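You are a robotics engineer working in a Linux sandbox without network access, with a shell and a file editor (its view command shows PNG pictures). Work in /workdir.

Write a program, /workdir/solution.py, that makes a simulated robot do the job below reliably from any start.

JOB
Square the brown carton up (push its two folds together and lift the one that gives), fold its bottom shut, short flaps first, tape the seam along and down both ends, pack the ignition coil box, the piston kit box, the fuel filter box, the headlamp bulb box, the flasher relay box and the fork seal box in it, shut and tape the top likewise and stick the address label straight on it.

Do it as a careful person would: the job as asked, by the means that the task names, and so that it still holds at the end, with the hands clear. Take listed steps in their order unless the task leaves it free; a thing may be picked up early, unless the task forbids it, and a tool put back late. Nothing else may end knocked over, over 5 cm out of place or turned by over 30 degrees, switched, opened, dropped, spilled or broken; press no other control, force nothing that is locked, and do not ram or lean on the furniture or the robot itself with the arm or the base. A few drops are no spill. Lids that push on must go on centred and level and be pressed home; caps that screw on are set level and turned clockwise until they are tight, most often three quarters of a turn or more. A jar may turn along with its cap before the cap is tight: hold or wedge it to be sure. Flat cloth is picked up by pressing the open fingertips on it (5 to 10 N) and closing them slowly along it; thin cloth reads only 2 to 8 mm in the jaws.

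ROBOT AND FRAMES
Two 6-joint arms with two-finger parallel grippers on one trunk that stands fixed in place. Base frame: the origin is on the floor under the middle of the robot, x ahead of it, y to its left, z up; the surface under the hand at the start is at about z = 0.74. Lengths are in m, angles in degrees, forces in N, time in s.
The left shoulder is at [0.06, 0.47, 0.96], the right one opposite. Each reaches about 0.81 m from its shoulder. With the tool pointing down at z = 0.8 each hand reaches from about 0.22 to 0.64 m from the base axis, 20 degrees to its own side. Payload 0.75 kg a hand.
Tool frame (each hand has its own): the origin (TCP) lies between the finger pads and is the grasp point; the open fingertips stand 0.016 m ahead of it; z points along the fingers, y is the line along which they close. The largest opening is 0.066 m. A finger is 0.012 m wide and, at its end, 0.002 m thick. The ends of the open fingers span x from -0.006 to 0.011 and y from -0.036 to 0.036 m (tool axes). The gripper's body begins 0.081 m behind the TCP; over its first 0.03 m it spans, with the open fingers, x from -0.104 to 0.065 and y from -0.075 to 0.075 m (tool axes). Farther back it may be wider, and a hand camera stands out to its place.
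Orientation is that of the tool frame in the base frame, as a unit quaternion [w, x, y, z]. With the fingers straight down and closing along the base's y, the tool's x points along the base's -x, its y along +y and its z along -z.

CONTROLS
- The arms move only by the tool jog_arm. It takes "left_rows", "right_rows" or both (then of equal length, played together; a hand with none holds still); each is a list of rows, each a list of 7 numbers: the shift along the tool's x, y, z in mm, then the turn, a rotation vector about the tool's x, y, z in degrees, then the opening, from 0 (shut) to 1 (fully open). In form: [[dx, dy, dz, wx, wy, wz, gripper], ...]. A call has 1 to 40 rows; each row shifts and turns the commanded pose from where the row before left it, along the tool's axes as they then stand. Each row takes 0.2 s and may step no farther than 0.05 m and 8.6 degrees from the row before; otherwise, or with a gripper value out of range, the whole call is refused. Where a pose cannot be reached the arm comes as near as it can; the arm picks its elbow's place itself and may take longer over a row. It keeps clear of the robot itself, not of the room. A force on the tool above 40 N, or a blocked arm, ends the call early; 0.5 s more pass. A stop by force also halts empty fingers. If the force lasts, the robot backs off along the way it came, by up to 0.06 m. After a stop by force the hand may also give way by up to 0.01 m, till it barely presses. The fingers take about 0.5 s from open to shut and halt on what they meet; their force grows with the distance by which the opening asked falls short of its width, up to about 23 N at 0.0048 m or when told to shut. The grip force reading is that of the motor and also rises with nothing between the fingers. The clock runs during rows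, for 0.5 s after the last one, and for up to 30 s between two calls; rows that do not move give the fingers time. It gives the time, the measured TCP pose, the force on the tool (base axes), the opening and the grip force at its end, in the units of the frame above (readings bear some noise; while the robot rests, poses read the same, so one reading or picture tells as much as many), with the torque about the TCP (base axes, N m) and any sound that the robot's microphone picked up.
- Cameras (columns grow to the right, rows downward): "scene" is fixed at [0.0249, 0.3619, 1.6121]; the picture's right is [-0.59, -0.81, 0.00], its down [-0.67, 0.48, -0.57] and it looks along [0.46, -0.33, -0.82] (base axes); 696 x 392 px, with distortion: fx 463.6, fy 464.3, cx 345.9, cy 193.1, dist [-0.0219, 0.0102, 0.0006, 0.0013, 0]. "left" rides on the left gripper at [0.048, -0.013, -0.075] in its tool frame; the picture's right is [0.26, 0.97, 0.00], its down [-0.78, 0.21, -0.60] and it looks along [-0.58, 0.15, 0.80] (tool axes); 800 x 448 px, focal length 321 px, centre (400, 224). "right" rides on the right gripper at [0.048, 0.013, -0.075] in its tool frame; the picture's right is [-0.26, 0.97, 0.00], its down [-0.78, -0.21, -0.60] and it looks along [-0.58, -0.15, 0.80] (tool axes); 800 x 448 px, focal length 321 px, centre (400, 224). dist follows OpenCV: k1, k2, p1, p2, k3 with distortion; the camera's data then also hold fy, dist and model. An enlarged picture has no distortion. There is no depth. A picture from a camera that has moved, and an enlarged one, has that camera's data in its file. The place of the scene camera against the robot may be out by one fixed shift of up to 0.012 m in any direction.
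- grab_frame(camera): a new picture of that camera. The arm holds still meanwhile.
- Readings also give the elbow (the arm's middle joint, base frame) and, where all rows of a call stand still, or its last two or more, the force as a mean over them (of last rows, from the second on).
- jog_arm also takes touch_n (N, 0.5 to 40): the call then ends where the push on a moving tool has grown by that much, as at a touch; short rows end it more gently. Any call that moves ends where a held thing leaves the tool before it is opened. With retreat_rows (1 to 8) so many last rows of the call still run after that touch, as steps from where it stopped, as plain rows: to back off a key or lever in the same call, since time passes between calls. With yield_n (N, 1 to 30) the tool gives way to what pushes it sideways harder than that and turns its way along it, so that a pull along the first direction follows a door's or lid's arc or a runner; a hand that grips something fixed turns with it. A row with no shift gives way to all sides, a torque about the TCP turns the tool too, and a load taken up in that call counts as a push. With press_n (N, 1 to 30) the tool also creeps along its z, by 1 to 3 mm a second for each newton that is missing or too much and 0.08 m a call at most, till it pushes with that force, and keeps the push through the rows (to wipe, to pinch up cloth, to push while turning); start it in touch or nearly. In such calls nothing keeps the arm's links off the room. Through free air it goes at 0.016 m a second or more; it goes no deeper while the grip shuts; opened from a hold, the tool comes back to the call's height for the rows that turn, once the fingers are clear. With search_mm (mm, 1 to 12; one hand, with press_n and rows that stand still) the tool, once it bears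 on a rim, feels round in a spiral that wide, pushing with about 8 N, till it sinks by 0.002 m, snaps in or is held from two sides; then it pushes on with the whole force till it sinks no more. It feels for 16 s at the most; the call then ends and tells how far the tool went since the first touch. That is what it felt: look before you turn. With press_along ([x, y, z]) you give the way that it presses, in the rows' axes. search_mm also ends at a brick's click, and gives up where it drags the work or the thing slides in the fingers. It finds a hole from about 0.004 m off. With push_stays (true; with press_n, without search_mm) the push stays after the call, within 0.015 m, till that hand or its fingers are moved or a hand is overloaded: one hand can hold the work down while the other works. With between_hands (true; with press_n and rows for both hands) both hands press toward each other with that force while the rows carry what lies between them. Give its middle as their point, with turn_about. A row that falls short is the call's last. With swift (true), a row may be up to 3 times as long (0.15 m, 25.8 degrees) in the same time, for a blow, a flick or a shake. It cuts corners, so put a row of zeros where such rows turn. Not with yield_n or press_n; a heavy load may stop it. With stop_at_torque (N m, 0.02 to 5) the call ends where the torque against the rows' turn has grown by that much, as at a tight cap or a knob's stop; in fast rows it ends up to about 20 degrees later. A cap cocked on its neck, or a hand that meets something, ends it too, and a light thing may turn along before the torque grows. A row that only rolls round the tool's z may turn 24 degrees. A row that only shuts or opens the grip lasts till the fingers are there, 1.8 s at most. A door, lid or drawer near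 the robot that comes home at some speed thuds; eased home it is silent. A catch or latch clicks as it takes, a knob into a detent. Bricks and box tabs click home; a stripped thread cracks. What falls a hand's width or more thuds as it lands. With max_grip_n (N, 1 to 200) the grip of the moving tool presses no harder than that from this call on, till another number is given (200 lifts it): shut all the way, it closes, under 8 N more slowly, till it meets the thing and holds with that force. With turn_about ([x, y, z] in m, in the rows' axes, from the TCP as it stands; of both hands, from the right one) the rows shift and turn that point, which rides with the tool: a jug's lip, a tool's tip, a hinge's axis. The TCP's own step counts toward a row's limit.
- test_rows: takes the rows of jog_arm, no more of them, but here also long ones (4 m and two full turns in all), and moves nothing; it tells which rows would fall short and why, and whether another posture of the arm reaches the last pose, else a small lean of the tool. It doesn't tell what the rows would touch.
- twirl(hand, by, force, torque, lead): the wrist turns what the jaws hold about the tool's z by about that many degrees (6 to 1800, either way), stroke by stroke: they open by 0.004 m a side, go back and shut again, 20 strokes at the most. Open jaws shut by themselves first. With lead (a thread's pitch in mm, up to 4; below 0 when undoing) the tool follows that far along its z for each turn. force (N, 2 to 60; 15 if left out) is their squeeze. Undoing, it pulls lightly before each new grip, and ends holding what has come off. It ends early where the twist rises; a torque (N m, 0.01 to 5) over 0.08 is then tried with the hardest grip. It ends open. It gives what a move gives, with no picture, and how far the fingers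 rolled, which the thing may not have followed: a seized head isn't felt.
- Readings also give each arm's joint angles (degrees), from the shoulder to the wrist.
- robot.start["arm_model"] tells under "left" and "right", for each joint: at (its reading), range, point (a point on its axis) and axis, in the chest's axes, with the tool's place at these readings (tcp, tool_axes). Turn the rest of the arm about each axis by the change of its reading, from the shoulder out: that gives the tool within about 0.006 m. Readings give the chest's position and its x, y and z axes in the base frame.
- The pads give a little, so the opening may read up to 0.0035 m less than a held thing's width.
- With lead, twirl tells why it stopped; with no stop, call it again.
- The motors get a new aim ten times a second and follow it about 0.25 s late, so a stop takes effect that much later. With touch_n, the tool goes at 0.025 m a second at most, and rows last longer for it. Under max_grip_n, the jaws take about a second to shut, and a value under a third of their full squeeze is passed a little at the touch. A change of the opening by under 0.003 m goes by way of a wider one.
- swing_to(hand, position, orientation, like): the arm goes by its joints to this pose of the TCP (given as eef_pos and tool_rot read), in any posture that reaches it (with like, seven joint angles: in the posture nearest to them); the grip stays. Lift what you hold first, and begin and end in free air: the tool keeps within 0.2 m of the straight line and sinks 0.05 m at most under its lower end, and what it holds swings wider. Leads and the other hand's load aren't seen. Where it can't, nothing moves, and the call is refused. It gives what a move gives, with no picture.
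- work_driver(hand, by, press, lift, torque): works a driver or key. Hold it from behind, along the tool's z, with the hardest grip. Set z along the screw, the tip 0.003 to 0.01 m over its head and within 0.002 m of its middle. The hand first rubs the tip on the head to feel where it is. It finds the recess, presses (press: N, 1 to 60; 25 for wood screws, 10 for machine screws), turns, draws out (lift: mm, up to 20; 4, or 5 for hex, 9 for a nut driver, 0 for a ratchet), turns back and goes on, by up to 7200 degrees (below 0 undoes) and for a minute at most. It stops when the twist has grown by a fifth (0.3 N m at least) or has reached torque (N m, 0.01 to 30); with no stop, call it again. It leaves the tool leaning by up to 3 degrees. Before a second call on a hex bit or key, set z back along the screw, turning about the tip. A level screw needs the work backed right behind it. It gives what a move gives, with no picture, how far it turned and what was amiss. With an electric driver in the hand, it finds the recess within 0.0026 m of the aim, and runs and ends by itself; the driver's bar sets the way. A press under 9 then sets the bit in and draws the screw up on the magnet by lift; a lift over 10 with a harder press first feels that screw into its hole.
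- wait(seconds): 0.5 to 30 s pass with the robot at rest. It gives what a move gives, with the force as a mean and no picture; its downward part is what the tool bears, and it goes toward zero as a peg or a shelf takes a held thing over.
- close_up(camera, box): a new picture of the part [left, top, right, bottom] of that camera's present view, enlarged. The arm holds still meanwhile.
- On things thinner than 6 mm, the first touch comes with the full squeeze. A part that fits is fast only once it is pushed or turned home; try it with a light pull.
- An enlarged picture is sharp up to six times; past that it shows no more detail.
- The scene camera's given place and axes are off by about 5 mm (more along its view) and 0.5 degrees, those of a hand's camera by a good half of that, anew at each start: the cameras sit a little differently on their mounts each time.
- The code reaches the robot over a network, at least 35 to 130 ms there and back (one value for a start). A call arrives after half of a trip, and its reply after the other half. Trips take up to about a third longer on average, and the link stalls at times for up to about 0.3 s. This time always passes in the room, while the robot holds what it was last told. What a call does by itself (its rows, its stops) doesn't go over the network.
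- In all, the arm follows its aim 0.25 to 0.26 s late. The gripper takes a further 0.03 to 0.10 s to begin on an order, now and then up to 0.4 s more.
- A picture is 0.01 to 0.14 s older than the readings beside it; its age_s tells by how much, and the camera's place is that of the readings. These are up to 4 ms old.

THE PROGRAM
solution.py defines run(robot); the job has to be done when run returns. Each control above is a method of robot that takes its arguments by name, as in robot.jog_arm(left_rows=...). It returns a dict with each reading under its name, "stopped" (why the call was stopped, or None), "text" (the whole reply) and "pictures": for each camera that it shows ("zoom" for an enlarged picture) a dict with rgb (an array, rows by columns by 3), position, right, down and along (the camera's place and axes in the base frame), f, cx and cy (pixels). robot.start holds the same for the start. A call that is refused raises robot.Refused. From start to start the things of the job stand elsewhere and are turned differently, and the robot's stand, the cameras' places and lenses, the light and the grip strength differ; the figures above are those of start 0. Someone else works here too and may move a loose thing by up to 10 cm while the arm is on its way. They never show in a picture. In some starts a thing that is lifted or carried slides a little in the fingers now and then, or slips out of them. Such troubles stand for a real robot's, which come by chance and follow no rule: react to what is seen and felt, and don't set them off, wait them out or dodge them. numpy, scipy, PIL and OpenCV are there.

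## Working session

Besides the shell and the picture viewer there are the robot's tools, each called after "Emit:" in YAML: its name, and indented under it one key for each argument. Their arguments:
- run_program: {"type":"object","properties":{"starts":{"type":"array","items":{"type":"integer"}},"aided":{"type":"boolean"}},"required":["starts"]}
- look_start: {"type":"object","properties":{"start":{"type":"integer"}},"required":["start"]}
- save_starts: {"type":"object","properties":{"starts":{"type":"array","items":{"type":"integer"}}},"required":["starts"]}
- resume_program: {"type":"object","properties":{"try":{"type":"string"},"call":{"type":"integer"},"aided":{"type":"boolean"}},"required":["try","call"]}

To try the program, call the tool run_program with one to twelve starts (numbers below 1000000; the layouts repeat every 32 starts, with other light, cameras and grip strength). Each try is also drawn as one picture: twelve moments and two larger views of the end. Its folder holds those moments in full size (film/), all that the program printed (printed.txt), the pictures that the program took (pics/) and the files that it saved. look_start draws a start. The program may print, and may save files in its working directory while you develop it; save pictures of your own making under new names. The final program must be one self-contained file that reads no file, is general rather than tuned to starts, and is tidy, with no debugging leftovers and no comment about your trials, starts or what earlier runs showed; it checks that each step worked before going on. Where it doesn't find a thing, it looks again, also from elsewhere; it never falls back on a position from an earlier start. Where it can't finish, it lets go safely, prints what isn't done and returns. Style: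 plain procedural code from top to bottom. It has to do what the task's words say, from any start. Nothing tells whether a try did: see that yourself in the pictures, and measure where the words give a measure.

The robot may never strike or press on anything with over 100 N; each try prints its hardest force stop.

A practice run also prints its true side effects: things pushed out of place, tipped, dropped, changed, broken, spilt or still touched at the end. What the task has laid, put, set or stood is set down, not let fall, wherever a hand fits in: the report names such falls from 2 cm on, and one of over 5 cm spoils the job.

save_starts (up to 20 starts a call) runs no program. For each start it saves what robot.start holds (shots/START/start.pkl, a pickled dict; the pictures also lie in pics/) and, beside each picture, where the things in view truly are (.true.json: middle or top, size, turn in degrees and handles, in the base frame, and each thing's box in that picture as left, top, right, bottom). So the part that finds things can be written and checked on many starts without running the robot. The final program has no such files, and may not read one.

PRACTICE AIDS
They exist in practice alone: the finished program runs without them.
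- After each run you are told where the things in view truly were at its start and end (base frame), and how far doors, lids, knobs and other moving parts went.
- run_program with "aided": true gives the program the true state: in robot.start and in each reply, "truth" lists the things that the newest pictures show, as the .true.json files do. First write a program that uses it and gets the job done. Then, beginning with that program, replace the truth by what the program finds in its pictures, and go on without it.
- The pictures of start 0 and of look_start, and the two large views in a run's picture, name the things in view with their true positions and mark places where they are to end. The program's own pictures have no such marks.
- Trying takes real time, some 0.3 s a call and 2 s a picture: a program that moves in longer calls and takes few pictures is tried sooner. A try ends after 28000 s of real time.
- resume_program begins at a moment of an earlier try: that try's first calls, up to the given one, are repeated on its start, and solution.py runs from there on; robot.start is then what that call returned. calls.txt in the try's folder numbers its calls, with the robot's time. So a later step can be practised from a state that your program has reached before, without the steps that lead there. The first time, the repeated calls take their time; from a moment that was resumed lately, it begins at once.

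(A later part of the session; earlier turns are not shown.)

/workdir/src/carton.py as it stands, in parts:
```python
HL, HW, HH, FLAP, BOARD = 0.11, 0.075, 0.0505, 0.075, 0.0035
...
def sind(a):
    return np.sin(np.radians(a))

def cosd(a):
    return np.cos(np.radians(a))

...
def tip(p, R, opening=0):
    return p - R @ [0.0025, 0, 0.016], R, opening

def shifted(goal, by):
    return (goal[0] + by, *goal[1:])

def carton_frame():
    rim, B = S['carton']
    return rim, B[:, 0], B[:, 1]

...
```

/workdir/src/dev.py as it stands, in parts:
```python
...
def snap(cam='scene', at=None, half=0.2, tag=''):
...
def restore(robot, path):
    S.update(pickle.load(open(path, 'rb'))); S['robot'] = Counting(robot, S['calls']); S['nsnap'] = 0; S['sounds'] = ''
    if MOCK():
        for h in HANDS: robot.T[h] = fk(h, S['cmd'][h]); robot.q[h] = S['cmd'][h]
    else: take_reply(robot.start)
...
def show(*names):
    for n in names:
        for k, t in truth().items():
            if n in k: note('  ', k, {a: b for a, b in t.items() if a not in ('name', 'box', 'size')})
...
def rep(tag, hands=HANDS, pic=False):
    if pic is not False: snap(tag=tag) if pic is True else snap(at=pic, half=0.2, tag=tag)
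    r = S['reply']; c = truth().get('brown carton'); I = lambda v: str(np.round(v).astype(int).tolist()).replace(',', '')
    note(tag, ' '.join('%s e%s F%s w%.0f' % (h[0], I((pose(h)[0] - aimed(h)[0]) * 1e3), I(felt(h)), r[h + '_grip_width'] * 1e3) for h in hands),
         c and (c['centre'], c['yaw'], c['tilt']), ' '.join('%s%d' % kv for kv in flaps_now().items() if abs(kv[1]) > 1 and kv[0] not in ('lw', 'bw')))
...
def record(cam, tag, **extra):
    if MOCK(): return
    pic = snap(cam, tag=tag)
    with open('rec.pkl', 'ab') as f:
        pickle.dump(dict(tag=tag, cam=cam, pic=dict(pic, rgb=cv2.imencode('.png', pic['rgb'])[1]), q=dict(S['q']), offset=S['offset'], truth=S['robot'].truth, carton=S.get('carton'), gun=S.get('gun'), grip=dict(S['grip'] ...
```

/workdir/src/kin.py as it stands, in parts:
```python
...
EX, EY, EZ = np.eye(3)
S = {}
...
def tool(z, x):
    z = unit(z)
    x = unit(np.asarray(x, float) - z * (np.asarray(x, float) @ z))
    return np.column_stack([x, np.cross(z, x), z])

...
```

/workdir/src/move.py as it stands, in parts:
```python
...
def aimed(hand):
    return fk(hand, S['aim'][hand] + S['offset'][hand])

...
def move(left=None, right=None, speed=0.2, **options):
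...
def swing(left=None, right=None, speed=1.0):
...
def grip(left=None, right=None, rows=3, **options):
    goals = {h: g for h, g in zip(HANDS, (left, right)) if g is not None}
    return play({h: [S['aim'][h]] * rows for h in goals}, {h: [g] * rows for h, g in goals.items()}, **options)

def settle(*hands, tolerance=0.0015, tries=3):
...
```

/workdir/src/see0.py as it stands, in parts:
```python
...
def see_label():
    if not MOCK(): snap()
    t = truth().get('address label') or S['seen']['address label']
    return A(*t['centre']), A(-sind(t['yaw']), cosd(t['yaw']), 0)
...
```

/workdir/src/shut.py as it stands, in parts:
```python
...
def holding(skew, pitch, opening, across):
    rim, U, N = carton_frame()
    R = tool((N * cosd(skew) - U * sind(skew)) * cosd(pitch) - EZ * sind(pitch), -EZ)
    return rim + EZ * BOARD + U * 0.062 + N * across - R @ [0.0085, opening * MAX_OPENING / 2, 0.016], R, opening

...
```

```bash
cd /workdir && cat src/shut.py src/tape.py src/pack.py
```

```text
def fold_short_flaps(up):
    lever = 0.045
    for hand, other, s in (('left', 'right', 1), ('right', 'left', -1)):
        see_carton(up)
        rim, U, N = carton_frame()
        hinge = rim - EZ * 0.003

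        def pad(angle, shift=0.0):
            lean = 20 - 7 * np.clip((angle - 30) / 60, 0, 1)
            R = turned(N, 12 * (s > 0)) @ tool(-EZ * cosd(lean) + N * s * sind(lean), -N * s)
            return tip(hinge + U * (shift + s * (HL - 0.0015 - lever * sind(angle) + 0.0055 * cosd(angle))) + EZ * (lever * cosd(angle) + BOARD * sind(angle))
                       + N * s * 0.022 * np.clip(angle / 60, 0.3, 1), R)

        keep_clear_of_carton(near=70 * (s < 0))
        swing(**{other: [brace(other, 0.025, -0.011), brace(other)]})
        swing(**{hand: [pad(-20, s * 0.018), pad(125)]})
        mock_free('near', 'far') #dev
        move(**{hand: pad(-20), other: brace(other)}, speed=0.08)
        shift = 0.0
        for angle in (0, 25, 50, 75, 100, 125):
            force = (0.15 + 0.0006 * angle) / lever * (0.6 if angle < 10 else 1)
            move(**{hand: [pad(angle - 12, shift), pad(angle, shift)], other: brace(other)}, speed=0.05,
                 push={hand: -(U * s * cosd(angle) + EZ * sind(angle)) * force, other: U * s * max(0, cosd(angle)) * force * 0.8})
            shift = (pose(other)[0] - aimed(other)[0]) @ U
            rep('fold %d' % angle) #dev
        take_reply(S['robot'].wait(seconds=3))
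        rep('folded', pic=rim) #dev
        move(**{hand: [pad(100, shift), shifted(pad(65, shift), EZ * 0.005), shifted(pad(30, shift + s * 0.02), EZ * 0.01)],
                other: [brace(other), brace(other, 0.015), brace(other, 0.025, -0.011)]}, speed=0.1)
        rep('released', pic=True) #dev

def on_long_flap(hand, angle, over, pitch, lift=0.0, shift=0.0):
    rim, U, N = carton_frame()
    inward, along, skew = (N, 0.05, 20) if hand == 'left' else (-N, -0.035, -22)
    R = tool((inward * cosd(skew) - U * sind(skew)) * cosd(pitch) - EZ * sind(pitch), -EZ)
    p = rim + EZ * lift + U * along + inward * (shift - HW) + turned(np.cross(EZ, inward), angle) @ (EZ * (FLAP + min(over, 0)) - inward * BOARD)
    return p - R @ [0.0085 + 0.194 * max(over, 0), 0, 0.016 - max(over, 0)], R, 0

def holding(skew, pitch, opening, across):
    rim, U, N = carton_frame()
    R = tool((N * cosd(skew) - U * sind(skew)) * cosd(pitch) - EZ * sind(pitch), -EZ)
    return rim + EZ * BOARD + U * 0.062 + N * across - R @ [0.0085, opening * MAX_OPENING / 2, 0.016], R, opening

def press_long_flap(hand, steps):
    inward = carton_frame()[2] * (1 if hand == 'left' else -1)
    for angle, over, pitch, force in steps:
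        move(**{hand: on_long_flap(hand, angle, over, pitch)}, speed=0.06, push={hand: -EZ * force + inward * 2 * (angle < 70)})
        rep('%s %d' % (hand, angle)) #dev

def fold_long_flaps(up):
    see_carton(up)
    rim, U, N = carton_frame()
    flap = on_long_flap
    wedge = tip(rim + N * 0.028, tool(-N * cosd(72) - EZ * sind(72), -EZ), 1)
    across = holding(70, 50, 0.6, -0.02)
    by_the_edge = [(angle, 0.018, pitch, force) for angle, pitch, force in ((0, 0, 7), (15, 0, 11), (30, 0, 12), (45, 3, 10), (62, 14, 8))]
    keep_clear_of_carton(near=70, far=70)
    swing(right=shifted(wedge, EZ * 0.05), left=[flap('left', 0, 0.03, 0, 0.02), flap('left', 90, -0.012, 30), across])
    mock_free('near', 'far', 'left') #dev
    move(right=shifted(wedge, EZ * 0.03), left=flap('left', 0, 0.02, 0, 0.002), speed=0.1)
    move(right=shifted(wedge, -EZ * 0.008), speed=0.04, push={'right': -EZ * 6})
    rep('shorts down', pic=True) #dev
    press_long_flap('left', by_the_edge)
    move(left=[flap('left', 45, 0.018, 3, 0.002), flap('left', 25, 0.018, 0, 0.012), flap('left', 10, 0.0, 20, 0.012, -0.012), flap('left', 15, -0.017, 35)], speed=0.1)
    press_long_flap('left', [(angle, -0.017, 35, force) for angle, force in ((35, 3), (55, 5), (75, 7), (90, 13))])
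    grip(right=0.4)
    move(right=shifted(wedge[:2], EZ * 0.06 + N * 0.01 - U * 0.01), speed=0.1)
    rep('out', pic=True) #dev
    keep_clear_of_carton(90, 90, 90)
    mock_free('near', 'far', 'left', 'body') #dev
    swing(right=[flap('right', 0, 0.03, 0, 0.02), flap('right', 84, 0.018, 35)])
    mock_free('near', 'far', 'left', 'body', 'right') #dev
    move(right=flap('right', 0, 0.02, 0, 0.002), speed=0.06)
    press_long_flap('right', by_the_edge + [(74, 0.018, 26, 9), (84, 0.018, 36, 14)])
    move(left=[flap('left', 90, -0.017, 35, 0.02), shifted(across, EZ * 0.02), shifted(across, EZ * 0.006)], speed=0.1)
    move(left=across, speed=0.04, push={'left': -EZ * 20})
    move(right=[shifted(flap('right', 84, 0.018, 36), EZ * 0.02), flap('right', 90, -0.02, 36, 0.08)], speed=0.1)
    keep_clear_of_carton(90, 90, 90, 90)
    mock_free('near', 'far', 'left', 'body', 'right') #dev
    rep('held', pic=rim) #dev

WALL_PRESS, TAPE_LEG = 5.7, 0.038
IN_JAWS, DROOP = (0.044, 0, 0.009), 46

def carry_gun(held):
    roller, G = S['gun'] = held
    S['contact']['right'] = roller
    S['weight']['right'] = (4.5, roller + G @ [-0.11, 0.045, 0])
    S['load']['right'] = np.array([(*(roller + G @ [a, b, 0]), r) for a, b, r in
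                                   ((0, 0.005, 0.03), (-0.105, 0.062, 0.06), (-0.05, 0.02, 0.03), (-0.24, 0.04, 0.02), (-0.28, 0.04, 0.02))])

def carry_nothing(hand):
    S['contact'][hand], S['weight'][hand], S['load'][hand] = np.array([0.0025, 0, 0.016]), (0.0, np.zeros(3)), np.zeros((0, 4))

def about_the_nose(droop, in_jaws, lift=0.0):
    handle, G = S['gun place']
    return handle + G @ NOSE + G @ turned(EY, droop) @ (in_jaws - NOSE) + EZ * lift, tool(-EZ, G[:, 0])

def take_gun():
    S['gun place'] = see_gun()
    in_jaws = np.array(IN_JAWS)
    swing(right=(*about_the_nose(0, in_jaws, 0.1), 1))
    move(right=(*about_the_nose(0, in_jaws), 0.65), speed=0.1)
    rep('at handle') #dev
    grip(right=0, rows=7, max_grip_n=9)
    rep('light grip') #dev
    move(right=[about_the_nose(a, in_jaws) for a in np.linspace(0, DROOP, 7)], speed=0.08)
    gun_in_hand(); rep('drooped ' + S['inhand']) #dev
    grip(right=0, rows=4, max_grip_n=200)
    move(right=about_the_nose(DROOP, in_jaws, 0.06), speed=0.08)
    carry_gun(gun_in_hand())
    note(S['inhand']) #dev

def put_gun_back():
    roller, held = S['gun']
    droop = np.degrees(np.arctan2(held[2, 0], held[0, 0]))
    in_jaws = ROLLER - held.T @ roller
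    swing(right=about_the_nose(droop, in_jaws, 0.06), speed=0.7)
    move(right=about_the_nose(droop, in_jaws, 0.004), speed=0.08)
    carry_nothing('right')
    move(right=[about_the_nose(a, in_jaws) for a in np.linspace(droop, 8, 6)], speed=0.06)
    move(right=about_the_nose(0, in_jaws, -0.004), speed=0.02, touch_n=6)
    grip(right=0.65, rows=4)
    move(right=about_the_nose(0, in_jaws, 0.1), speed=0.1)
    rep('gun back', pic=True); show('gun') #dev

def gun_at(u, z, tilt, n=0.0):
    rim, U, N = carton_frame()
    f, w = -EZ * cosd(tilt) - U * sind(tilt), -U * cosd(tilt) + EZ * sind(tilt)
    R = np.column_stack([f, w, np.cross(f, w)]) @ S['gun'][1].T
    return rim + U * u + N * n + EZ * (z + BOARD) - R @ S['gun'][0], R

def roller_place():
    (rim, B), (p, R) = S['carton'], pose('right')
    return (p + R @ S['gun'][0] - rim - EZ * BOARD) @ B

def roll(*stages, along=0.0, down=0.0, speed=0.03):
    move(right=[gun_at(*stage) for stage in stages], speed=speed, push={'right': carton_frame()[1] * along - EZ * down})
    rim, B = S['carton']; snap(at=rim + B @ [stages[-1][0] * 0.5, 0, 0.06], half=0.17); r, G = gun_in_hand(False); q, R = pose('right'); c = truth().get('brown carton'); I = lambda v: (np.array(v) * 1e3).round().astype(int) #dev
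    note(' ', I(stages[-1][:2]), stages[-1][2], I(stages[-1][3:]), 'true', I((q + R @ r - rim - EZ * BOARD) @ B), 'rigid', I(roller_place()), 'felt', (felt('right') @ B).round(1), S['inhand'], c and (c['centre'][:2], c['yaw'])) #dev

def press_on_wall(u, z, tilt, n):
    """The gun tips between the jaws as the wall pushes back: it has tipped so far that the roller lies at u."""
    roll((u, z, tilt, n), along=-np.sign(u) * WALL_PRESS, speed=0.007)
    roller, G = S['gun']
    arm = G @ [0.2, -0.033, 0]
    rate = pose('right')[1] @ np.cross(G[:, 2], arm) @ carton_frame()[1]
    turn = rotvec(G[:, 2] * np.clip((u - roller_place()[0]) / rate, -0.18, 0.18))
    carry_gun((roller - arm + turn @ arm, turn @ G))

def tape_far_end():
    end, r = HL + BOARD, ROLLER_RADIUS
    x = end + r
    for n in (0, -0.012, 0.012, 0):
        roll((-x - 0.02, 0.01, -20, n), (-x - 0.02, -0.03, -25, n), speed=0.08)
        roll((-x - 0.004, -0.029, -25, n))
        heard('rip')
        press_on_wall(-x, -0.028, -25, n)
        roll((-x, -TAPE_LEG, -22, n), along=WALL_PRESS, speed=0.015)
        roll((-x, 0.0, -22, n), along=WALL_PRESS)
        roll((-x, 0.0, -22, n), speed=0.003)
        if heard('rip') or MOCK():
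            roll((-x - 0.003, r + 0.008, -18, n), (-end + 0.012, r + 0.008, 0, 0))
            return
    raise Trouble('the tape does not take on the end wall')

def tape_along(start, stop, tilts, look):
    r, found = ROLLER_RADIUS, 0.0
    for n in (0, -0.012, 0.012, -0.022, 0.022):
        if n:
            roll((stop, r + 0.007, tilts[1], found), (start - 0.005, r + 0.007, tilts[0], n))
            roll((start - 0.005, r, tilts[0], n), down=8, speed=0.006)
        heard('rip')
        roll((stop, r, tilts[1], n), along=1, down=7)
        if heard('rip') or MOCK():
            return
    raise Trouble('the tape does not take on the seam')

def tape_seam(up):
    see_carton(up)
    end, r = HL + BOARD, ROLLER_RADIUS
    swing(right=[gun_at(-0.1, 0.04, 0), gun_at(-end - 0.035, -0.04, -25), gun_at(0, 0, 0), gun_at(end, 0, 55)], speed=0.7)
    look_at_gun()
    roll((-end - 0.03, 0.04, -10))
    tape_far_end()
    look_at_gun()
    roll((-end + 0.012, r + 0.004, 0))
    roll((-end + 0.012, r, 0), down=7, speed=0.004)
    look_at_gun()
    tape_along(-end + 0.012, -0.055, (0, 0), True)
    look_at_gun()
    tape_along(-0.055, -0.005, (0, 3), True)
    look_at_gun()
    across, aside = holding(70, 50, 0.6, -0.02), holding(10, 32, 0, -0.05)
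    move(left=[shifted(across, EZ * 0.02), shifted(aside, EZ * 0.02), shifted(aside, EZ * 0.004)], speed=0.1)
    move(left=aside, speed=0.04, push={'left': -EZ * 15})
    record('left', 'aside') #dev
    checkpoint('aside%d' % up) #dev
    tape_along(-0.005, 0.05, (3, 12), False)
    tape_along(0.05, end - 0.01, (12, 25), False)
    tape_near_end()

def tape_near_end():
    end, r = HL + BOARD, ROLLER_RADIUS
    x = end + r
    roll((end - 0.01, r + 0.007, 25), speed=0.008)
    roll((x + 0.004, r + 0.005, 50), speed=0.06)
    for n in (0, -0.012, 0.012, 0):
        roll((x + 0.005, -0.006, 60 if n == 0 else 53, n))
        heard('rip')
        press_on_wall(x, -0.007, 60 if n == 0 else 53, n)
        roll((x, -0.014, 53, n), along=-WALL_PRESS, speed=0.015)
        record('left', 'wall') #dev
        roll((x, -TAPE_LEG, 53, n), along=-WALL_PRESS)
        if heard('rip') or MOCK():
            break
        roll((x + 0.01, -TAPE_LEG, 53, n), speed=0.008)
    else:
        raise Trouble('the tape does not take on the end wall')
    for tilt in (46, 40, 34, 28):
        roll((x, -TAPE_LEG, tilt, n), along=-WALL_PRESS * 0.8)
        if heard('snap'):
            break
    roll((x + 0.015, -TAPE_LEG, tilt, n))
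    move(right=[gun_at(x + 0.02, -0.02, min(tilt, 35)), gun_at(x + 0.015, 0.04, 25, 0.06), gun_at(0.08, 0.05, 15, 0.14)], speed=0.08)

BOXES = {'piston kit box': ((0.058, 0.055, 0.042), (-0.068, -0.038, 0.007)),
         'fuel filter box': ((0.070, 0.036, 0.036), (-0.068, 0.033, 0.007)),
         'flasher relay box': ((0.050, 0.040, 0.038), (0.068, -0.038, 0.007)),
         'headlamp bulb box': ((0.068, 0.038, 0.038), (0.068, 0.031, 0.007)),
         'ignition coil box': ((0.095, 0.050, 0.040), (0.0, 0.019, 0.0035)),
         'fork seal box': ((0.080, 0.044, 0.024), (0.0, 0.021, 0.0435))}

def turn_over(place, yaw):
    see_carton(-1)
    rim, B = S['carton']
    start, end = (rim - EZ * 0.07, B), (np.append(place, TABLE + BOARD + 0.069), rz(np.radians(yaw)))
    aloft = (np.array([0.385, -0.02, 0.93]), rz(np.radians(160)))
    keep_clear_of_carton(90, 90, 90, 90)
    carry_between_hands([([(start, 0, 32)], 0.02), ([(shifted(start, EZ * 0.04), 0, 25), (aloft, 0, 0)], 0.08), ([(aloft, roll, 0) for roll in range(30, 181, 30)], 0.1),
                         ([(shifted(end, EZ * 0.06), 180, -25), (shifted(end, EZ * 0.015), 180, -32)], 0.08), ([(end, 180, -32)], 0.03)], 7)
    S['carton'] = (np.append(place, TABLE + BOARD + 2 * HH), end[1])
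    keep_clear_of_carton()
    swing(right=(np.array([0.28, -0.3, 1.0]), tool(-EZ, -EX), 1))

def pack(name):
    (length, width, height), (u, n, floor) = BOXES[name]
    side, tilt, lean = np.sign(n), 20 * np.sign(u), 25
    in_hand = np.array([abs(n) - 0.025, 0, height / 2 + 0.002])
    jaws = tool([-sind(lean), 0, -cosd(lean)], EX)
    holding_box = lambda middle, axes, opening=0: (middle + axes @ in_hand, axes @ jaws, opening)
    see_carton(1)
    rim, B = S['carton']
    keep_clear_of_carton()
    middle, yaw = see_box(name)
    axes = max((rz(yaw), rz(yaw + np.pi)), key=lambda a: a[:, 0] @ (-B[:, 1] * side - EX * 0.9))
    wide, loose = min(1, (width + 0.02) / MAX_OPENING), min(1, (width + 0.007) / MAX_OPENING)
    swing(left=[holding_box(middle + EZ * 0.07, axes, wide), holding_box(middle, axes)])
    move(left=holding_box(middle, axes, wide), speed=0.08)
    grip(left=0, rows=4)
    move(left=holding_box(middle + EZ * 0.07, axes), speed=0.12)
    rep('lifted', ['left']) #dev
    S['load']['left'] = np.array([(*(jaws.T @ (np.array([a, 0, 0]) - in_hand)), 0.03) for a in (-length / 2 + 0.02, length / 2 - 0.02)])

    def inside(u, n, z, tilt):
        return holding_box(np.append(rim[:2], TABLE + z) + B @ [u, n, 0], B @ turned(EY, -tilt) @ rz(-side * np.pi / 2))

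    low = floor + height / 2 * cosd(tilt) + width / 2 * abs(sind(tilt))
    u -= np.sign(u) * (height / 2 * abs(sind(tilt)) + width / 2 * (1 - cosd(tilt)))
    way_in = [inside(0.04, 0, 0.225, -20), inside(0.02, n * 0.5, 0.165, -10), inside(u * 0.4, n, 0.12, tilt * 0.5), inside(u, n, max(low + 0.015, 0.075), tilt), inside(u, n, low + 0.002, tilt)]
    swing(left=way_in, speed=0.8)
    move(left=way_in[1:-1], speed=0.1)
    rep('in', ['left']) #dev
    move(left=way_in[-1], speed=0.04)
    rep('down', ['left'], pic=rim); show(name) #dev
    grip(left=loose, rows=4)
    S['load']['left'] = np.zeros((0, 4))
    move(left=[(*w[:2], loose) for w in way_in[-2::-1]], speed=0.12)
    rep('out', ['left'], pic=rim) #dev
    t = truth().get(name); t and note('   ', name, ((A(*t['centre']) - rim) @ B * 1e3).round(), t['yaw'], t['tilt']) #dev
```

```bash
cd /workdir && cat exp/lib0.py exp/lib1.py exp/lib3.py; ls exp old; cat exp/e31.py exp/e34.py exp/e40.py exp/e41.py
```

```text
sind = lambda a: np.sin(np.radians(a))
cosd = lambda a: np.cos(np.radians(a))
def frame():
    T = truth(); c = T.get('brown carton')
    if c is None:
        t = T.get('front bottom flap')
        c = S['seen']['brown carton']
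    yaw = np.radians(c['yaw']); u = A(np.cos(yaw), np.sin(yaw), 0)
    return A(*c['centre'][:2], 0.74), u, np.cross(EZ, u)
def slide(goal, yaw=-90):
    c, u, v = frame(); g = A(*goal, 0.74); ug = A(cosd(yaw), sind(yaw), 0); vg = np.cross(EZ, ug)
    R = tool([0.35, 0, -1], [-1, 0, 0])
    at = lambda c, u, v, z: dict(left=tip_pose(c - u * 0.05 - v * 0.03 + EZ * z, R), right=tip_pose(c + u * 0.19 - v * 0.03 + EZ * (z + 0.003), R))
    move(**at(c, u, v, 0.04)); move(**at(c, u, v, 0.006), speed=0.04)
    d = g - c; d = d + unit(d) * 0.006
    move(**at(c + d, ug, vg, 0.006), speed=0.06)
    move(**{h: (aimed(h)[0] + EZ * 0.08, R) for h in HANDS}, speed=0.1)
    if MOCK(): S['robot'].truth[0]['centre'][:2] = goal; S['robot'].truth[0]['yaw'] = yaw
    move(left=(A(0.36, 0.25, 0.9), DOWN))
    snap(); carton_state()
def arc(P, u, v, vr, lean=22):
    RR = tool(-u * sind(lean) - EZ * cosd(lean), -v); side = int(np.sign(RR[:, 1] @ u))
    return lambda a, z: tip_pose(P(a, vr, z), RR, side)
def cs():
    T = truth(); c = T.get('brown carton'); w = [180 - t['now'] if 'back' in n else t['now'] for n, t in T.items() if 'wall' in n and 'now' in t]
    return 'c%s th%s' % (c and (c['centre'], c['yaw'], c['tilt']), w[:1])
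def st(tag, hands=HANDS):
    r = S['reply']
    note(tag, ' '.join('%s e%s F%s' % (h[0], np.round((pose(h)[0] - aimed(h)[0]) * 1e3).astype(int), np.round(r[h + '_force']).astype(int)) for h in hands), cs())
HL, HW, HH, FLAP, BOARD = 0.11, 0.075, 0.0505, 0.075, 0.0035
def panels(o, K, flaps, th=90):
    """boxes of the carton; K columns U,V,N; flaps {(end, side): degrees inward}; end -1 bottom; side 'r','l','f','b'"""
    U, V, N = K.T; out = {}
    d = U * cosd(th) + N * sind(th); m = -U * sind(th) + N * cosd(th); f = o - N * HW
    walls = {'f': (f, U, N, HL), 'b': (f + d * 2 * HW, U, -N, HL), 'r': (f + U * HL + d * HW, d, m, HW), 'l': (f - U * HL + d * HW, d, -m, HW)}
    for s, (c, a, inw, half) in walls.items():
        out['wall' + s] = (c, np.column_stack([a, V, inw]), A(half, HH, 0.002))
        for e in (-1, 1):
            g = flaps.get((e, s), 0); b = V * e * cosd(g) + inw * sind(g)
            out['flap%s%+d' % (s, e)] = (c + V * e * HH + b * FLAP / 2, np.column_stack([a, b, np.cross(a, b)]), A(half - 0.004, FLAP / 2, 0.002))
    return out
def obst(*a, skip=(), **k):
    S['solids'] = list(panels(*a, **k).values()) if a else []
    if MOCK(): S['robot'].obst = {n: b for n, b in panels(*a, **k).items() if n not in skip} if a else {}
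def flaps_now():
    T = truth()
    return {''.join(w[0] for w in n.split()[:2]): t['now'] for n, t in T.items() if 'now' in t and ('flap' in n or 'wall' in n)}
def rep(tag, hands=HANDS):
    r = S['reply']; T = truth(); c = T.get('brown carton')
    note(tag, ' '.join('%s e%s a%s F%s w%.0f' % (h[0], np.round((pose(h)[0] - aimed(h)[0]) * 1e3).astype(int), np.round(np.degrees(logrot(pose(h)[1] @ aimed(h)[1].T))).astype(int), np.round(felt(h)[:3]).astype(int), r[h + '_grip_width'] * 1e3) for h in hands),
         c and (c['centre'], c['yaw'], c['tilt']), ' '.join('%s%d' % kv for kv in flaps_now().items() if abs(kv[1]) > 1))
def tip(p, R, opening=0):
    return (p - R @ [0.0025, 0, 0.016], R, opening)
def open_tube():
    slide([0.48, {3: 0.015, 5: 0.035, 0: 0.045, 1: 0.03}[S['k']]])
    c, u, v = frame(); u0, extra = 0.022, 0.006
    P = lambda a, b, z: c + u * a + v * b + EZ * z
    RP = tool(v * sind(48) - EZ * cosd(48), u); low = -np.sign(RP[2, 1])
    H = lambda a, b, z: (P(a, b, z) - RP @ [0.0025, 0.002 * low, 0.016], RP, 0)
    F = arc(P, u, v, -0.108)
    swing(left=H(u0, -0.135, 0.06)[:2], right=F(0.268, 0.1))
    move(left=H(u0, -0.135, 0.025), right=F(0.268, 0.03)); move(left=H(u0, -0.135, 0.008), right=F(0.268, -0.002), speed=0.04); settle('left'); z0 = (pose('right')[0] - aimed('right')[0])[2] - 0.002; note('table', z0); F0 = F; F = lambda a, z: F0(a, z + z0); move(right=F(0.268, 0.003), speed=0.02)
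    move(left=H(u0, -0.122, 0.007), speed=0.02)
    move(left=[H(u0, -0.121, 0.002), H(u0, -0.119, 0.0), H(u0 - 0.002, -0.120, -0.005)], speed=0.02); snap(); st('pressed')
    c, u, v = frame(); H0 = aimed('left')
    move(right=F(0.256 - extra, 0.003), speed=0.02)
    A_ = lambda a: F(0.11 + 0.148 * cosd(a) - extra, 0.002 + 0.148 * sind(a - 2) - 0.012 * sind(a))
    move(right=[A_(a) for a in (6, 10, 15)], speed=0.03); st('lift')
    move(left=[(H0[0] + v * 0.012, H0[1]), (H0[0] + v * 0.008 - u * 0.03 - EZ * 0.005, H0[1])], speed=0.02); st('along')
    B_ = lambda a: arc(P, u, v, -0.108 + 0.03 * min(1, max(0, (a - 40) / 50)), 22 + 0.2 * (a - 15))(0.11 + 0.148 * cosd(a) - extra * cosd(a) + 0.003 * sind(a) - 0.015 * sind(a) * cosd(a), 0.002 + 0.148 * sind(a - 2) - 0.015 * sind(a))
    move(right=[B_(a) for a in range(20, 91, 5)], speed=0.06)
    move(left=(H0[0] + v * 0.008 - u * 0.02 - EZ * 0.006, H0[1]), speed=0.03)
    move(right=[B_(a) for a in np.linspace(90, 138, 10)], speed=0.08); take_reply(S['robot'].wait(seconds=6)); snap(); rep('sheared')
    move(right=[B_(a) for a in np.linspace(138, 88, 7)], speed=0.1)
    p, R = aimed('right'); move(right=[(p + u * 0.06 + EZ * 0.003, R), (p + u * 0.1 + EZ * 0.02, R)], speed=0.1)
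    p, R = aimed('left'); move(left=[(p - v * 0.003 + EZ * 0.02, R), (p - v * 0.04 + EZ * 0.06, R), (p - v * 0.05 - u * 0.2 + EZ * 0.18, R)], speed=0.1)
    if MOCK(): S['robot'].truth.append(dict(name='brown carton back wall', now=115))
    snap(); rep('open')
def seam_frame(yaw):
    d = A(cosd(yaw), sind(yaw), 0); return np.column_stack([-d, -EZ, np.cross(d, EZ)])
def stand(goal, yaw, gam=0):
    snap(); c, u, v = frame(); th = 180 - truth()['back wall']['now']
    K0 = np.column_stack([u, v, EZ]); o0 = c + EZ * 0.002 + (u * cosd(th) + EZ * sind(th)) * 0.074
    obst(c + EZ * HW, K0, {}, th=th, skip=['flapb-1'])
    g = A(cosd(th) * 0.074, -HH - FLAP + 0.022, sind(th) * 0.074); G = tool([-sind(gam), cosd(gam), 0], [cosd(gam), sind(gam), 0])
    hold = lambda o, K, back=0: (o + K @ (g - G[:, 2] * back), K @ G)
    p, R = aimed('right'); move(right=(p - v * 0.15 + EZ * 0.05, R))
    K1 = seam_frame(yaw); o1 = A(*goal, TABLE + HH + FLAP)
    Km = rz(-0.5) @ rotvec(u * -np.pi * 0.42) @ K0; om = A(0.40, -0.03, TABLE + 0.17)
    carry = [hold(o0 + EZ * 0.04, K0), hold(A(0.46, -0.01, TABLE + 0.17), rotvec(u * -np.pi / 6) @ K0), hold(om, Km), hold(o1 + EZ * 0.03, K1)]
    swing(right=[hold(o0 + EZ * 0.035, K0, 0.085)] + carry); rep("before"); move(right=hold(o0, K0, 0.05)); move(right=(*hold(o0, K0), 0.8), speed=0.08); rep("around"); grip(right=0, rows=4); rep('pinch'); obst()
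    move(right=carry, speed=0.12); snap(); rep('carried')
    move(right=hold(o1 - EZ * 0.003, K1), speed=0.04); rep('down'); grip(right=0.5); move(right=hold(o1, K1, 0.07), speed=0.1); snap(at=o1, half=0.25); rep('stood')
    return o1, K1, th
def leaning(hand, p, extra, lean, x):
    to = unit((p - SHOULDER[hand]) * [1, 1, 0])
    return tool(-EZ + to * np.tan(np.radians(lean)) + extra, x)
def up(w, z): return (w[0] + EZ * z, *w[1:])
def short_flaps(o, K, top=125, r=0.05):
    U, V, N = K.T; rim = o + EZ * (HH - 0.003)
    side = {'left': 1, 'right': -1}
    def pad(h, g, tilt, width, out=0.0):
        lean = 16 - 9 * np.clip((g - 30) / 60, 0, 1); s = side[h]; R = rotvec(np.cross(EZ, -U * s) * np.radians(tilt)) @ tool(-EZ * cosd(lean) + N * s * sind(lean), -N * s)
        p = rim + U * s * (HL - 0.0015 - r * sind(g) + (0.0035 + out) * cosd(g)) + EZ * (r * cosd(g) + 0.0035 * sind(g)) + N * s * 0.012
        return p - R @ [0.0025, np.sign(R[:, 1] @ U) * s * width / 2, 0.016], R, width / MAX_OPENING
    def pinch(h, g=0, opening=0): return (*pad(h, g, g, BOARD)[:2], opening)
    obst(o - U * cosd(73) * HW, K, {}, th=73, skip=['flapr-1', 'flapl-1'])
    for h in HANDS[::-1]: swing(**{h: [up(pinch(h, 0, 1), 0.045), pad(h, top, 0, 0.04)]})
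    move(**{h: [pinch(h, 0, 1)] for h in HANDS}, speed=0.08); rep('around')
    grip(left=0, right=0, rows=5); snap(at=o, half=0.25); rep('pinched')
    obst(o, K, {}, skip=['flapr-1', 'flapl-1'])
    def fold(h, holder):
        hold = {holder: aimed(holder)} if holder else {}
        force_through(**{h: [pinch(h, 8), pinch(h, 15), pad(h, 19, 12, 0.018), pad(h, 24, 6, 0.03), pad(h, 30, 0, 0.04)]}, **hold); snap(); rep('fold 30')
        for g in (55, 80, 105, top):
            force_through(**{h: [pad(h, g - 12, 0, 0.04), pad(h, g, 0, 0.04)]}, **hold); rep('fold %d' % g)
        take_reply(S['robot'].wait(seconds=5)); snap(at=o, half=0.25)
        move(**{h: up(pad(h, 100, 0, 0.04), 0.085)}, **hold, speed=0.08); snap(); rep('released')
    fold('left', 'right')
    RB = tool(-U * sind(40) - EZ * cosd(40), U); B = lambda out, z: tip(rim + U * (HL + out) + EZ * z, RB, 1)
    move(left=[B(0.03, 0.09), B(0.03, -0.015), B(0.007, -0.015)], speed=0.1); rep('braced')
    fold('right', None)
    move(left=[B(0.04, -0.01), B(0.04, 0.1)])
    swing(left=(A(0.3, 0.25, 1.05), DOWN), right=(A(0.3, -0.25, 1.05), DOWN)); snap(at=o, half=0.25); rep('end')
def long_flaps(o, K, end=-1):
    U, V, N = K.T; rim = o + EZ * HH
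    RW = tool(-N * cosd(72) - EZ * sind(72), -EZ); W = lambda z: tip(rim + N * 0.028 + EZ * z, RW, 1)
    F = lambda *a, **k: on_flap(o, K, *a, **k)
    obst(o, K, {(end, 'r'): 70, (end, 'l'): 70})
    swing(right=W(0.05), left=[F('left', 0, 0.03, 0, 0.02), F('left', 90, -0.012, 30), holding(o, K, 70, 50, 0.6, -0.02)])
    obst(o, K, {}, skip=['flap%s%+d' % (s, end) for s in 'rlf'])
    move(right=W(0.03), left=F('left', 0, 0.02, 0, 0.002), speed=0.1); push({'right': -EZ * 6}, right=W(-0.008)); snap(); rep('shorts down')
    def press(h, steps):
        inward = N if h == 'left' else -N
        for g, over, pitch, force in steps:
            push({h: -EZ * force + inward * 2 * (g < 70)}, 0.06, **{h: F(h, g, over, pitch)}); snap(); rep('%s %d' % (h, g))
    first = [(g, 0.018, pitch, force) for g, pitch, force in ((0, 0, 7), (15, 0, 11), (30, 0, 12), (45, 3, 10), (62, 14, 8))]
    press('left', first)
    move(left=[F('left', 45, 0.018, 3, 0.002), F('left', 25, 0.018, 0, 0.012), F('left', 10, 0.0, 20, 0.012, -0.012), F('left', 15, -0.017, 35)], speed=0.1); snap(); rep('let up')
    press('left', [(35, -0.017, 35, 3), (55, -0.017, 35, 5), (75, -0.017, 35, 7), (90, -0.017, 35, 13)])
    grip(right=0.4); move(right=(W(0.06)[0] + N * 0.01 - U * 0.01, RW), speed=0.1); obst(o, K, {(end, s): 90 for s in 'rlf'}, skip=['flapf%+d' % end]); rep('out')
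    swing(right=[F('right', 0, 0.03, 0, 0.02), F('right', 84, 0.018, 35)]); obst(); move(right=F('right', 0, 0.02, 0, 0.002), speed=0.06)
    press('right', first + [(74, 0.018, 26, 9), (84, 0.018, 36, 14)])
    H = holding(o, K, 70, 50, 0.6, -0.02)
    move(left=[F('left', 90, -0.017, 35, 0.02), up(H, 0.02), up(H, 0.006)], speed=0.1); snap(); rep('over'); push({'left': -EZ * 20}, left=H); rep('across')
    move(right=[up(F('right', 84, 0.018, 36), 0.02), F('right', 90, -0.02, 36, 0.08)], speed=0.1); snap(at=o, half=0.25); rep('held')
def gun_at(K, p, t):
    U = K[:, 0]; f = -EZ * cosd(t) - U * sind(t); w = -U * cosd(t) + EZ * sind(t)
    R = np.column_stack([f, w, np.cross(f, w)]) @ S['gun'][1].T
    return p - R @ S['gun'][0], R
def tape(o, K, leg=0.05, wall=2.5, press=5, end=-1):
    U, V, N = K.T; top = o + EZ * (HH + BOARD); E, RR = HL + 0.002, 0.012; B = np.column_stack([U, N, EZ])
    def go(u, z, t, fu=0, fz=0, tag='', speed=0.03):
        p = top + U * u + EZ * z
        push({'right': (U * fu - EZ * fz, p)}, speed, right=gun_at(K, p, t))
        snap(at=top + U * u * 0.5 + EZ * 0.06, half=0.17, tag=tag); r, G = gun_in_hand(); q, R = pose('right'); c = truth().get('brown carton')
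        note('u%.0f z%.0f t%d' % (u * 1e3, z * 1e3, t), 'true', ((q + R @ r - p) @ B * 1e3).round().astype(int), 'rigid', ((q + R @ S['gun'][0] - p) @ B * 1e3).round().astype(int), 'felt', (felt('right') @ B).round(1),
             S['inhand'], c and (c['centre'], c['yaw']), ' '.join('%s%d' % kv for kv in flaps_now().items() if 'w' not in kv[0]), tag)
        return (q + R @ S['gun'][0] - top) @ U
    obst(o, K, {(end, s): 90 for s in 'rlfb'}, skip=['flap%s%+d' % (s, end) for s in 'fbr'])
    swing(right=[gun_at(K, top - U * (E + 0.045) + EZ * 0.01, -12), gun_at(K, top, 0), gun_at(K, top + U * E, 55)], speed=0.7); snap(); S['gun'] = gun_in_hand()
    x = E + RR
    go(-x - 0.02, -leg, -25, speed=0.1); go(-x, -leg, -25); go(-x, -leg, -25, wall); go(-x, -0.012, -25, wall); go(-x, 0, -25, 1.5)
    go(-x + 0.004, 0.009, -25, 1.2); go(-E + 0.003, RR, -22, 0.7); go(-E + 0.01, RR, -20, 0.5, 2.5); go(-E + 0.03, RR, -15, 0.5, press); go(-0.04, RR, -5, 0.5, press); go(-0.005, RR, 0, 0.5, press, 'middle')
    H0, H1 = holding(o, K, 70, 50, 0.6, -0.02), holding(o, K, 10, 32, 0, -0.05)
    move(left=[up(H0, 0.02), up(H1, 0.02), up(H1, 0.004)], speed=0.1); push({'left': -EZ * 15}, left=H1); snap(); rep('aside')
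    go(0.05, RR, 20, 0.5, press); go(E - 0.02, RR, 40, 0.5, press); go(E, RR, 52, 0.5, 3)
    go(E + 0.009, 0.008, 55, 0, 1.5); go(x, 0, 57, -0.5, 1); go(x, -0.008, 58, -2, 0.5); go(x, -0.03, 58, -wall); go(x, -leg, 58, -wall, 0, 'near wall')
    for t in (50, 42, 34): go(x, -leg, t, -wall, 0, 'tilt')
    go(x + 0.02, -leg, 34, 0, 0, 'away'); go(x + 0.06, -leg, 34, 0, 0, 'away'); go(x + 0.06, 0.06, 20, 0, 0, 'away', speed=0.1); snap(at=top + U * E, half=0.15)
def stand(goal, yaw):
    snap(); c, u, v = frame(); T = truth(); th = 180 - T['back wall']['now'] if 'back wall' in T else T['right wall']['now']
    K0 = np.column_stack([u, v, EZ]); o0 = c + EZ * 0.002 + (u * cosd(th) + EZ * sind(th)) * 0.074
    obst(c + EZ * HW, K0, {}, th=th, skip=['flapb-1'])
    hold = lambda o, K, back=0: (o + K @ A(cosd(th) * 0.074, -HH - FLAP + 0.022 - back, sind(th) * 0.074), K @ tool(EY, EX))
    p, R = aimed('right'); move(right=(p - v * 0.15 + EZ * 0.05, R))
    K1 = seam_frame(yaw); o1 = A(*goal, TABLE + HH + FLAP)
    Km = rz(-0.5) @ rotvec(u * -np.pi * 0.42) @ K0
    carry = [hold(o0 + EZ * 0.04, K0), hold(A(0.45, -0.05, TABLE + 0.17), rotvec(u * -np.pi / 6) @ K0), hold(A(0.385, -0.07, TABLE + 0.17), Km), hold(o1 + EZ * 0.03, K1)]
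    swing(right=[hold(o0 + EZ * 0.035, K0, 0.085)] + carry); move(right=hold(o0, K0, 0.05)); move(right=(*hold(o0, K0), 0.8), speed=0.08); grip(right=0, rows=4); rep('pinch'); obst()
    move(right=carry, speed=0.12); move(right=hold(o1 - EZ * 0.002, K1), speed=0.04); rep('down'); grip(right=0.5); move(right=hold(o1, K1, 0.07), speed=0.1); snap(at=o1, half=0.25); rep('stood')
    return o1, K1
def short_flaps(end=-1, top=125, r=0.045):
    side = {'left': 1, 'right': -1}
    for h, b in (HANDS, HANDS[::-1]):
        snap(); o, K = carton_pose(end); U, V, N = K.T; rim = o + EZ * (HH - 0.003); s = side[h]
        def pad(g, shift=0.0):
            lean = 20 - 7 * np.clip((g - 30) / 60, 0, 1); R = rotvec(N * np.radians(12 * (s > 0))) @ tool(-EZ * cosd(lean) + N * s * sind(lean), -N * s)
            return tip(rim + U * (shift + s * (HL - 0.0015 - r * sind(g) + 0.0055 * cosd(g))) + EZ * (r * cosd(g) + 0.0035 * sind(g)) + N * s * 0.022 * np.clip(g / 60, 0.3, 1), R)
        def brace(out, z=-0.016):
            R = tool(-U * sind(38) - EZ * cosd(38), U) if s < 0 else rotvec(U * np.radians(-18)) @ tool(U * sind(33) - EZ * cosd(33), -U)
            return tip(rim - U * s * (HL + 0.006 + out) + EZ * z, R, 1)
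        obst(o, K, {(end, 'r'): 70 * (h == 'right')})
        swing(**{b: [brace(0.025, -0.008), brace(0)]}); swing(**{h: [pad(-20, s * 0.018), pad(top)]})
        obst(o, K, {}, skip=['flapr%+d' % end, 'flapl%+d' % end])
        move(**{h: pad(-20), b: brace(0)}, speed=0.08); snap(); rep('at')
        shift = 0.0
        for g in (0, 25, 50, 75, 100, top):
            f = (0.15 + 0.0006 * g) / r * (0.6 if g < 10 else 1)
            push({h: -(U * s * cosd(g) + EZ * sind(g)) * f, b: U * s * max(0, cosd(g)) * f * 0.8}, 0.05, **{h: [pad(g - 12, shift), pad(g, shift)], b: brace(0)}); snap(); rep('fold %d' % g)
            shift = (pose(b)[0] - aimed(b)[0]) @ U
        take_reply(S['robot'].wait(seconds=3)); snap(at=o, half=0.25)
        move(**{h: [pad(100, shift), up(pad(65, shift), 0.005), up(pad(30, shift + s * 0.02), 0.01)], b: [brace(0), brace(0.015), brace(0.025, -0.008)]}, speed=0.1); snap(); rep('released')
exp:
e1.py
e10.py
e11.py
e12.py
e13.py
e14.py
e15.py
e16.py
e17.py
e18.py
e19.py
e2.py
e20.py
e21.py
e22.py
e23.py
e24.py
e25.py
e26.py
e27.py
e28.py
e29.py
e3.py
e30.py
e31.py
e32.py
e33.py
e34.py
e35.py
e36.py
e37.py
e38.py
e39.py
e4.py
e40.py
e41.py
e42.py
e43.py
e5.py
e6.py
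e7.py
e8.py
e9.py
lib0.py
lib1.py
lib2.py
lib3.py

old:
exp
src
def run(robot):
    begin_known(robot, 3, 0, 0.5); S['robot'].n += 41
    S['carton'] = (A(0.395, -0.05, 0.916), rz(np.radians(145)))
    if MOCK(): move(right=(A(0.3, -0.2, 1.05), tool(-EZ, -EX)))
    fold_short_flaps(-1); fold_long_flaps(-1); checkpoint('shut'); take_gun(); checkpoint('gun'); tape_seam(-1)
    snap(at=S['carton'][0], half=0.2); put_gun_back()
    rim, U, N = carton_frame()
    move(left=shifted(aimed('left'), EZ * 0.04)); swing(left=(A(0.35, 0.25, 1.05), tool(-EZ, -EX), 1)); snap(at=rim, half=0.15)
    swing(right=(rim - U * 0.16 + N * 0.05 + EZ * 0.0, tool(-EZ - N * 0.3, -U), 1)); snap('right')
    checkpoint('taped')
def run(robot):
    restore(robot, '/workdir/runs/059_start3/ck_taped.pkl')
    turn_over([0.39, 0.015], 138); checkpoint('flipped')
    for name in BOXES: pack(name)
    checkpoint('packed')
    slide_carton(1, [0.39, -0.05], 147); checkpoint('slid')
WALL = 3.5
def run(robot):
    restore(robot, '/workdir/runs/060_start3/ck_slid.pkl')
    slide_carton(1, [0.39, -0.05], 147)
    fold_short_flaps(1); fold_long_flaps(1); checkpoint('shut')
    take_gun(); checkpoint('gun')
    tape_seam(1)
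    move(left=shifted(aimed('left'), EZ * 0.04)); put_gun_back(); checkpoint('taped')
    swing(left=(A(0.35, 0.25, 1.05), tool(-EZ, -EX), 1))
    rim, B = S['carton']; snap(at=rim + B @ [0.05, 0, -0.02], half=0.12, tag='near')
    swing(right=(rim + B @ [-0.16, 0.05, 0], tool(-EZ - B[:, 1] * 0.3, -B[:, 0]), 1)); snap('right', tag='far')
def run(robot):
    restore(robot, '/workdir/runs/068_start3/ck_gun.pkl')
    tape_seam(1)
    move(left=shifted(aimed('left'), EZ * 0.04)); put_gun_back(); checkpoint('taped')
    swing(left=(A(0.35, 0.25, 1.05), tool(-EZ, -EX), 1))
    rim, B = S['carton']; snap(at=rim + B @ [0.05, 0, -0.02], half=0.12, tag='near')
    swing(right=(rim + B @ [-0.16, 0.05, 0], tool(-EZ - B[:, 1] * 0.3, -B[:, 0]), 1)); snap('right', tag='far')
```

```bash
cd /workdir && cat > src/label.py <<'EOF'

LABEL_LENGTH, LABEL_WIDTH, LABEL_HEIGHT = 0.114, 0.076, 0.815

def pinching(middle, along, pitch, ahead=0.0, lift=0.0, opening=0):
    """The fingertips over and under the near end of a label."""
    R = tool(along * cosd(pitch) - EZ * sind(pitch), np.cross(EZ, along))
    return tip(middle + along * (ahead + 0.014 - LABEL_LENGTH / 2) + EZ * lift, R, opening)

def take_label():
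    middle, along = see_label()
    way = [pinching(middle, along, 35, *w) for w in ((-0.026, 0.06, 0.3), (-0.024, 0, 0.3), (0, -0.002, 0.3))]
    swing(right=way)
    move(right=way[1], speed=0.08)
    settle('right')
    record('right', 'before') #dev
    move(right=way[2], speed=0.04)
    grip(right=0, rows=5)
    record('right', 'pinched'); rep('pinched', ['right']); show('address') #dev
    move(right=[pinching(middle, along, 35, *w) for w in ((-0.01, 0.005), (-0.022, 0.02), (-0.032, 0.05))], speed=0.04)
    move(right=pinching(middle, along, 35, -0.02, 0.12), speed=0.1)
    R = aimed('right')[1]
    S['load']['right'] = np.array([(*(R.T @ (along * cosd(a) - EZ * sind(a)) * d + [x, 0, 0.016]), 0.022) for d in (0.03, 0.085) for x in (-0.018, 0.018) for a in (10, 45)])
    record('right', 'lifted'); rep('lifted', ['right']); show('address') #dev

def lay_label():
    rim, U, N = carton_frame()
    at = lambda *w: pinching(rim + N * 0.03 + EZ * BOARD, -U, *w)
    swing(right=[at(38, 0.01, 0.105), at(40, 0, 0.01), at(40, -0.04, 0.01)], speed=0.7)
    record('right', 'over'); rep('over', ['right'], pic=rim); show('address') #dev
    move(right=[at(39, 0.008, 0.06), at(40, 0, 0.025)], speed=0.05)
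    move(right=at(40, -0.002, 0.014), speed=0.02)
    record('right', 'down'); rep('down', ['right'], pic=rim); show('address') #dev
    grip(right=0.1)
    move(right=at(40, -0.03, 0.012, 0.1), speed=0.02)
    move(right=at(40, -0.045, 0.05, 0.1), speed=0.06)
    S['load']['right'] = np.zeros((0, 4))
    record('right', 'left'); rep('left', ['right'], pic=rim); show('address') #dev

def press_label():
    rim, U, N = carton_frame()
    R = tool(-EZ - U * 0.15, U)
    dab = lambda u, z: tip(rim + N * 0.03 + U * u + EZ * (BOARD + z), R, 0.7)
    move(left=shifted(aimed('left'), EZ * 0.04), speed=0.1)
    swing(left=(np.array([0.3, 0.25, 1.03]), tool(-EZ, -EX)), right=[dab(-0.045, 0.04), dab(0.05, 0)])
    for u in (-0.045, -0.021, 0.003, 0.027, 0.05):
        move(right=[dab(u, 0.018), dab(u, 0.004)], speed=0.08)
        move(right=[dab(u, 0)] * 4, speed=0.02, push={'right': -EZ * 7})
        rep('dabbed', ['right'], pic=rim); show('address') #dev
        move(right=dab(u, 0.018), speed=0.04)
    move(right=dab(u, 0.07))
EOF
cat > exp/e43.py <<'EOF'
def run(robot):
    restore(robot, '/workdir/runs/069_start3/ck_taped.pkl')
    move(left=holding(10, 32, 0, -0.05), speed=0.04, push={'left': -EZ * 15})
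    take_label(); lay_label(); press_label()
    record('right', 'end'); snap(at=S['carton'][0], half=0.12, tag='end')
EOF
cat tools/mk.sh tools/m.sh; tools/mk.sh exp/e43.py; tools/m.sh 3 | grep -v 'q5\|test line' | tail -30
```

```text
#!/bin/bash
cd /workdir; cat src/kin.py src/geom.py src/move.py src/dev.py src/carton.py ${SEE:-src/see0.py} $(ls src/open.py src/shut.py src/tape.py src/pack.py src/label.py 2>/dev/null) "$@" > solution.py; python3 -c "import ast;ast.parse(open('solution.py').read())"
#!/bin/bash
for s in "$@"; do python3 /workdir/tools/mock.py $s 2>&1 | grep -E "WARN|mock ok|Error|test line" | awk '/^WARN/{k=$0; sub(/^WARN call [0-9]+ /,"",k); sub(/\|.*/,"",k); gsub(/[-0-9]/,"",k); if(seen[k]++>=2) next} {print}' | cut -c1-420; done
mock ok, t=74
```

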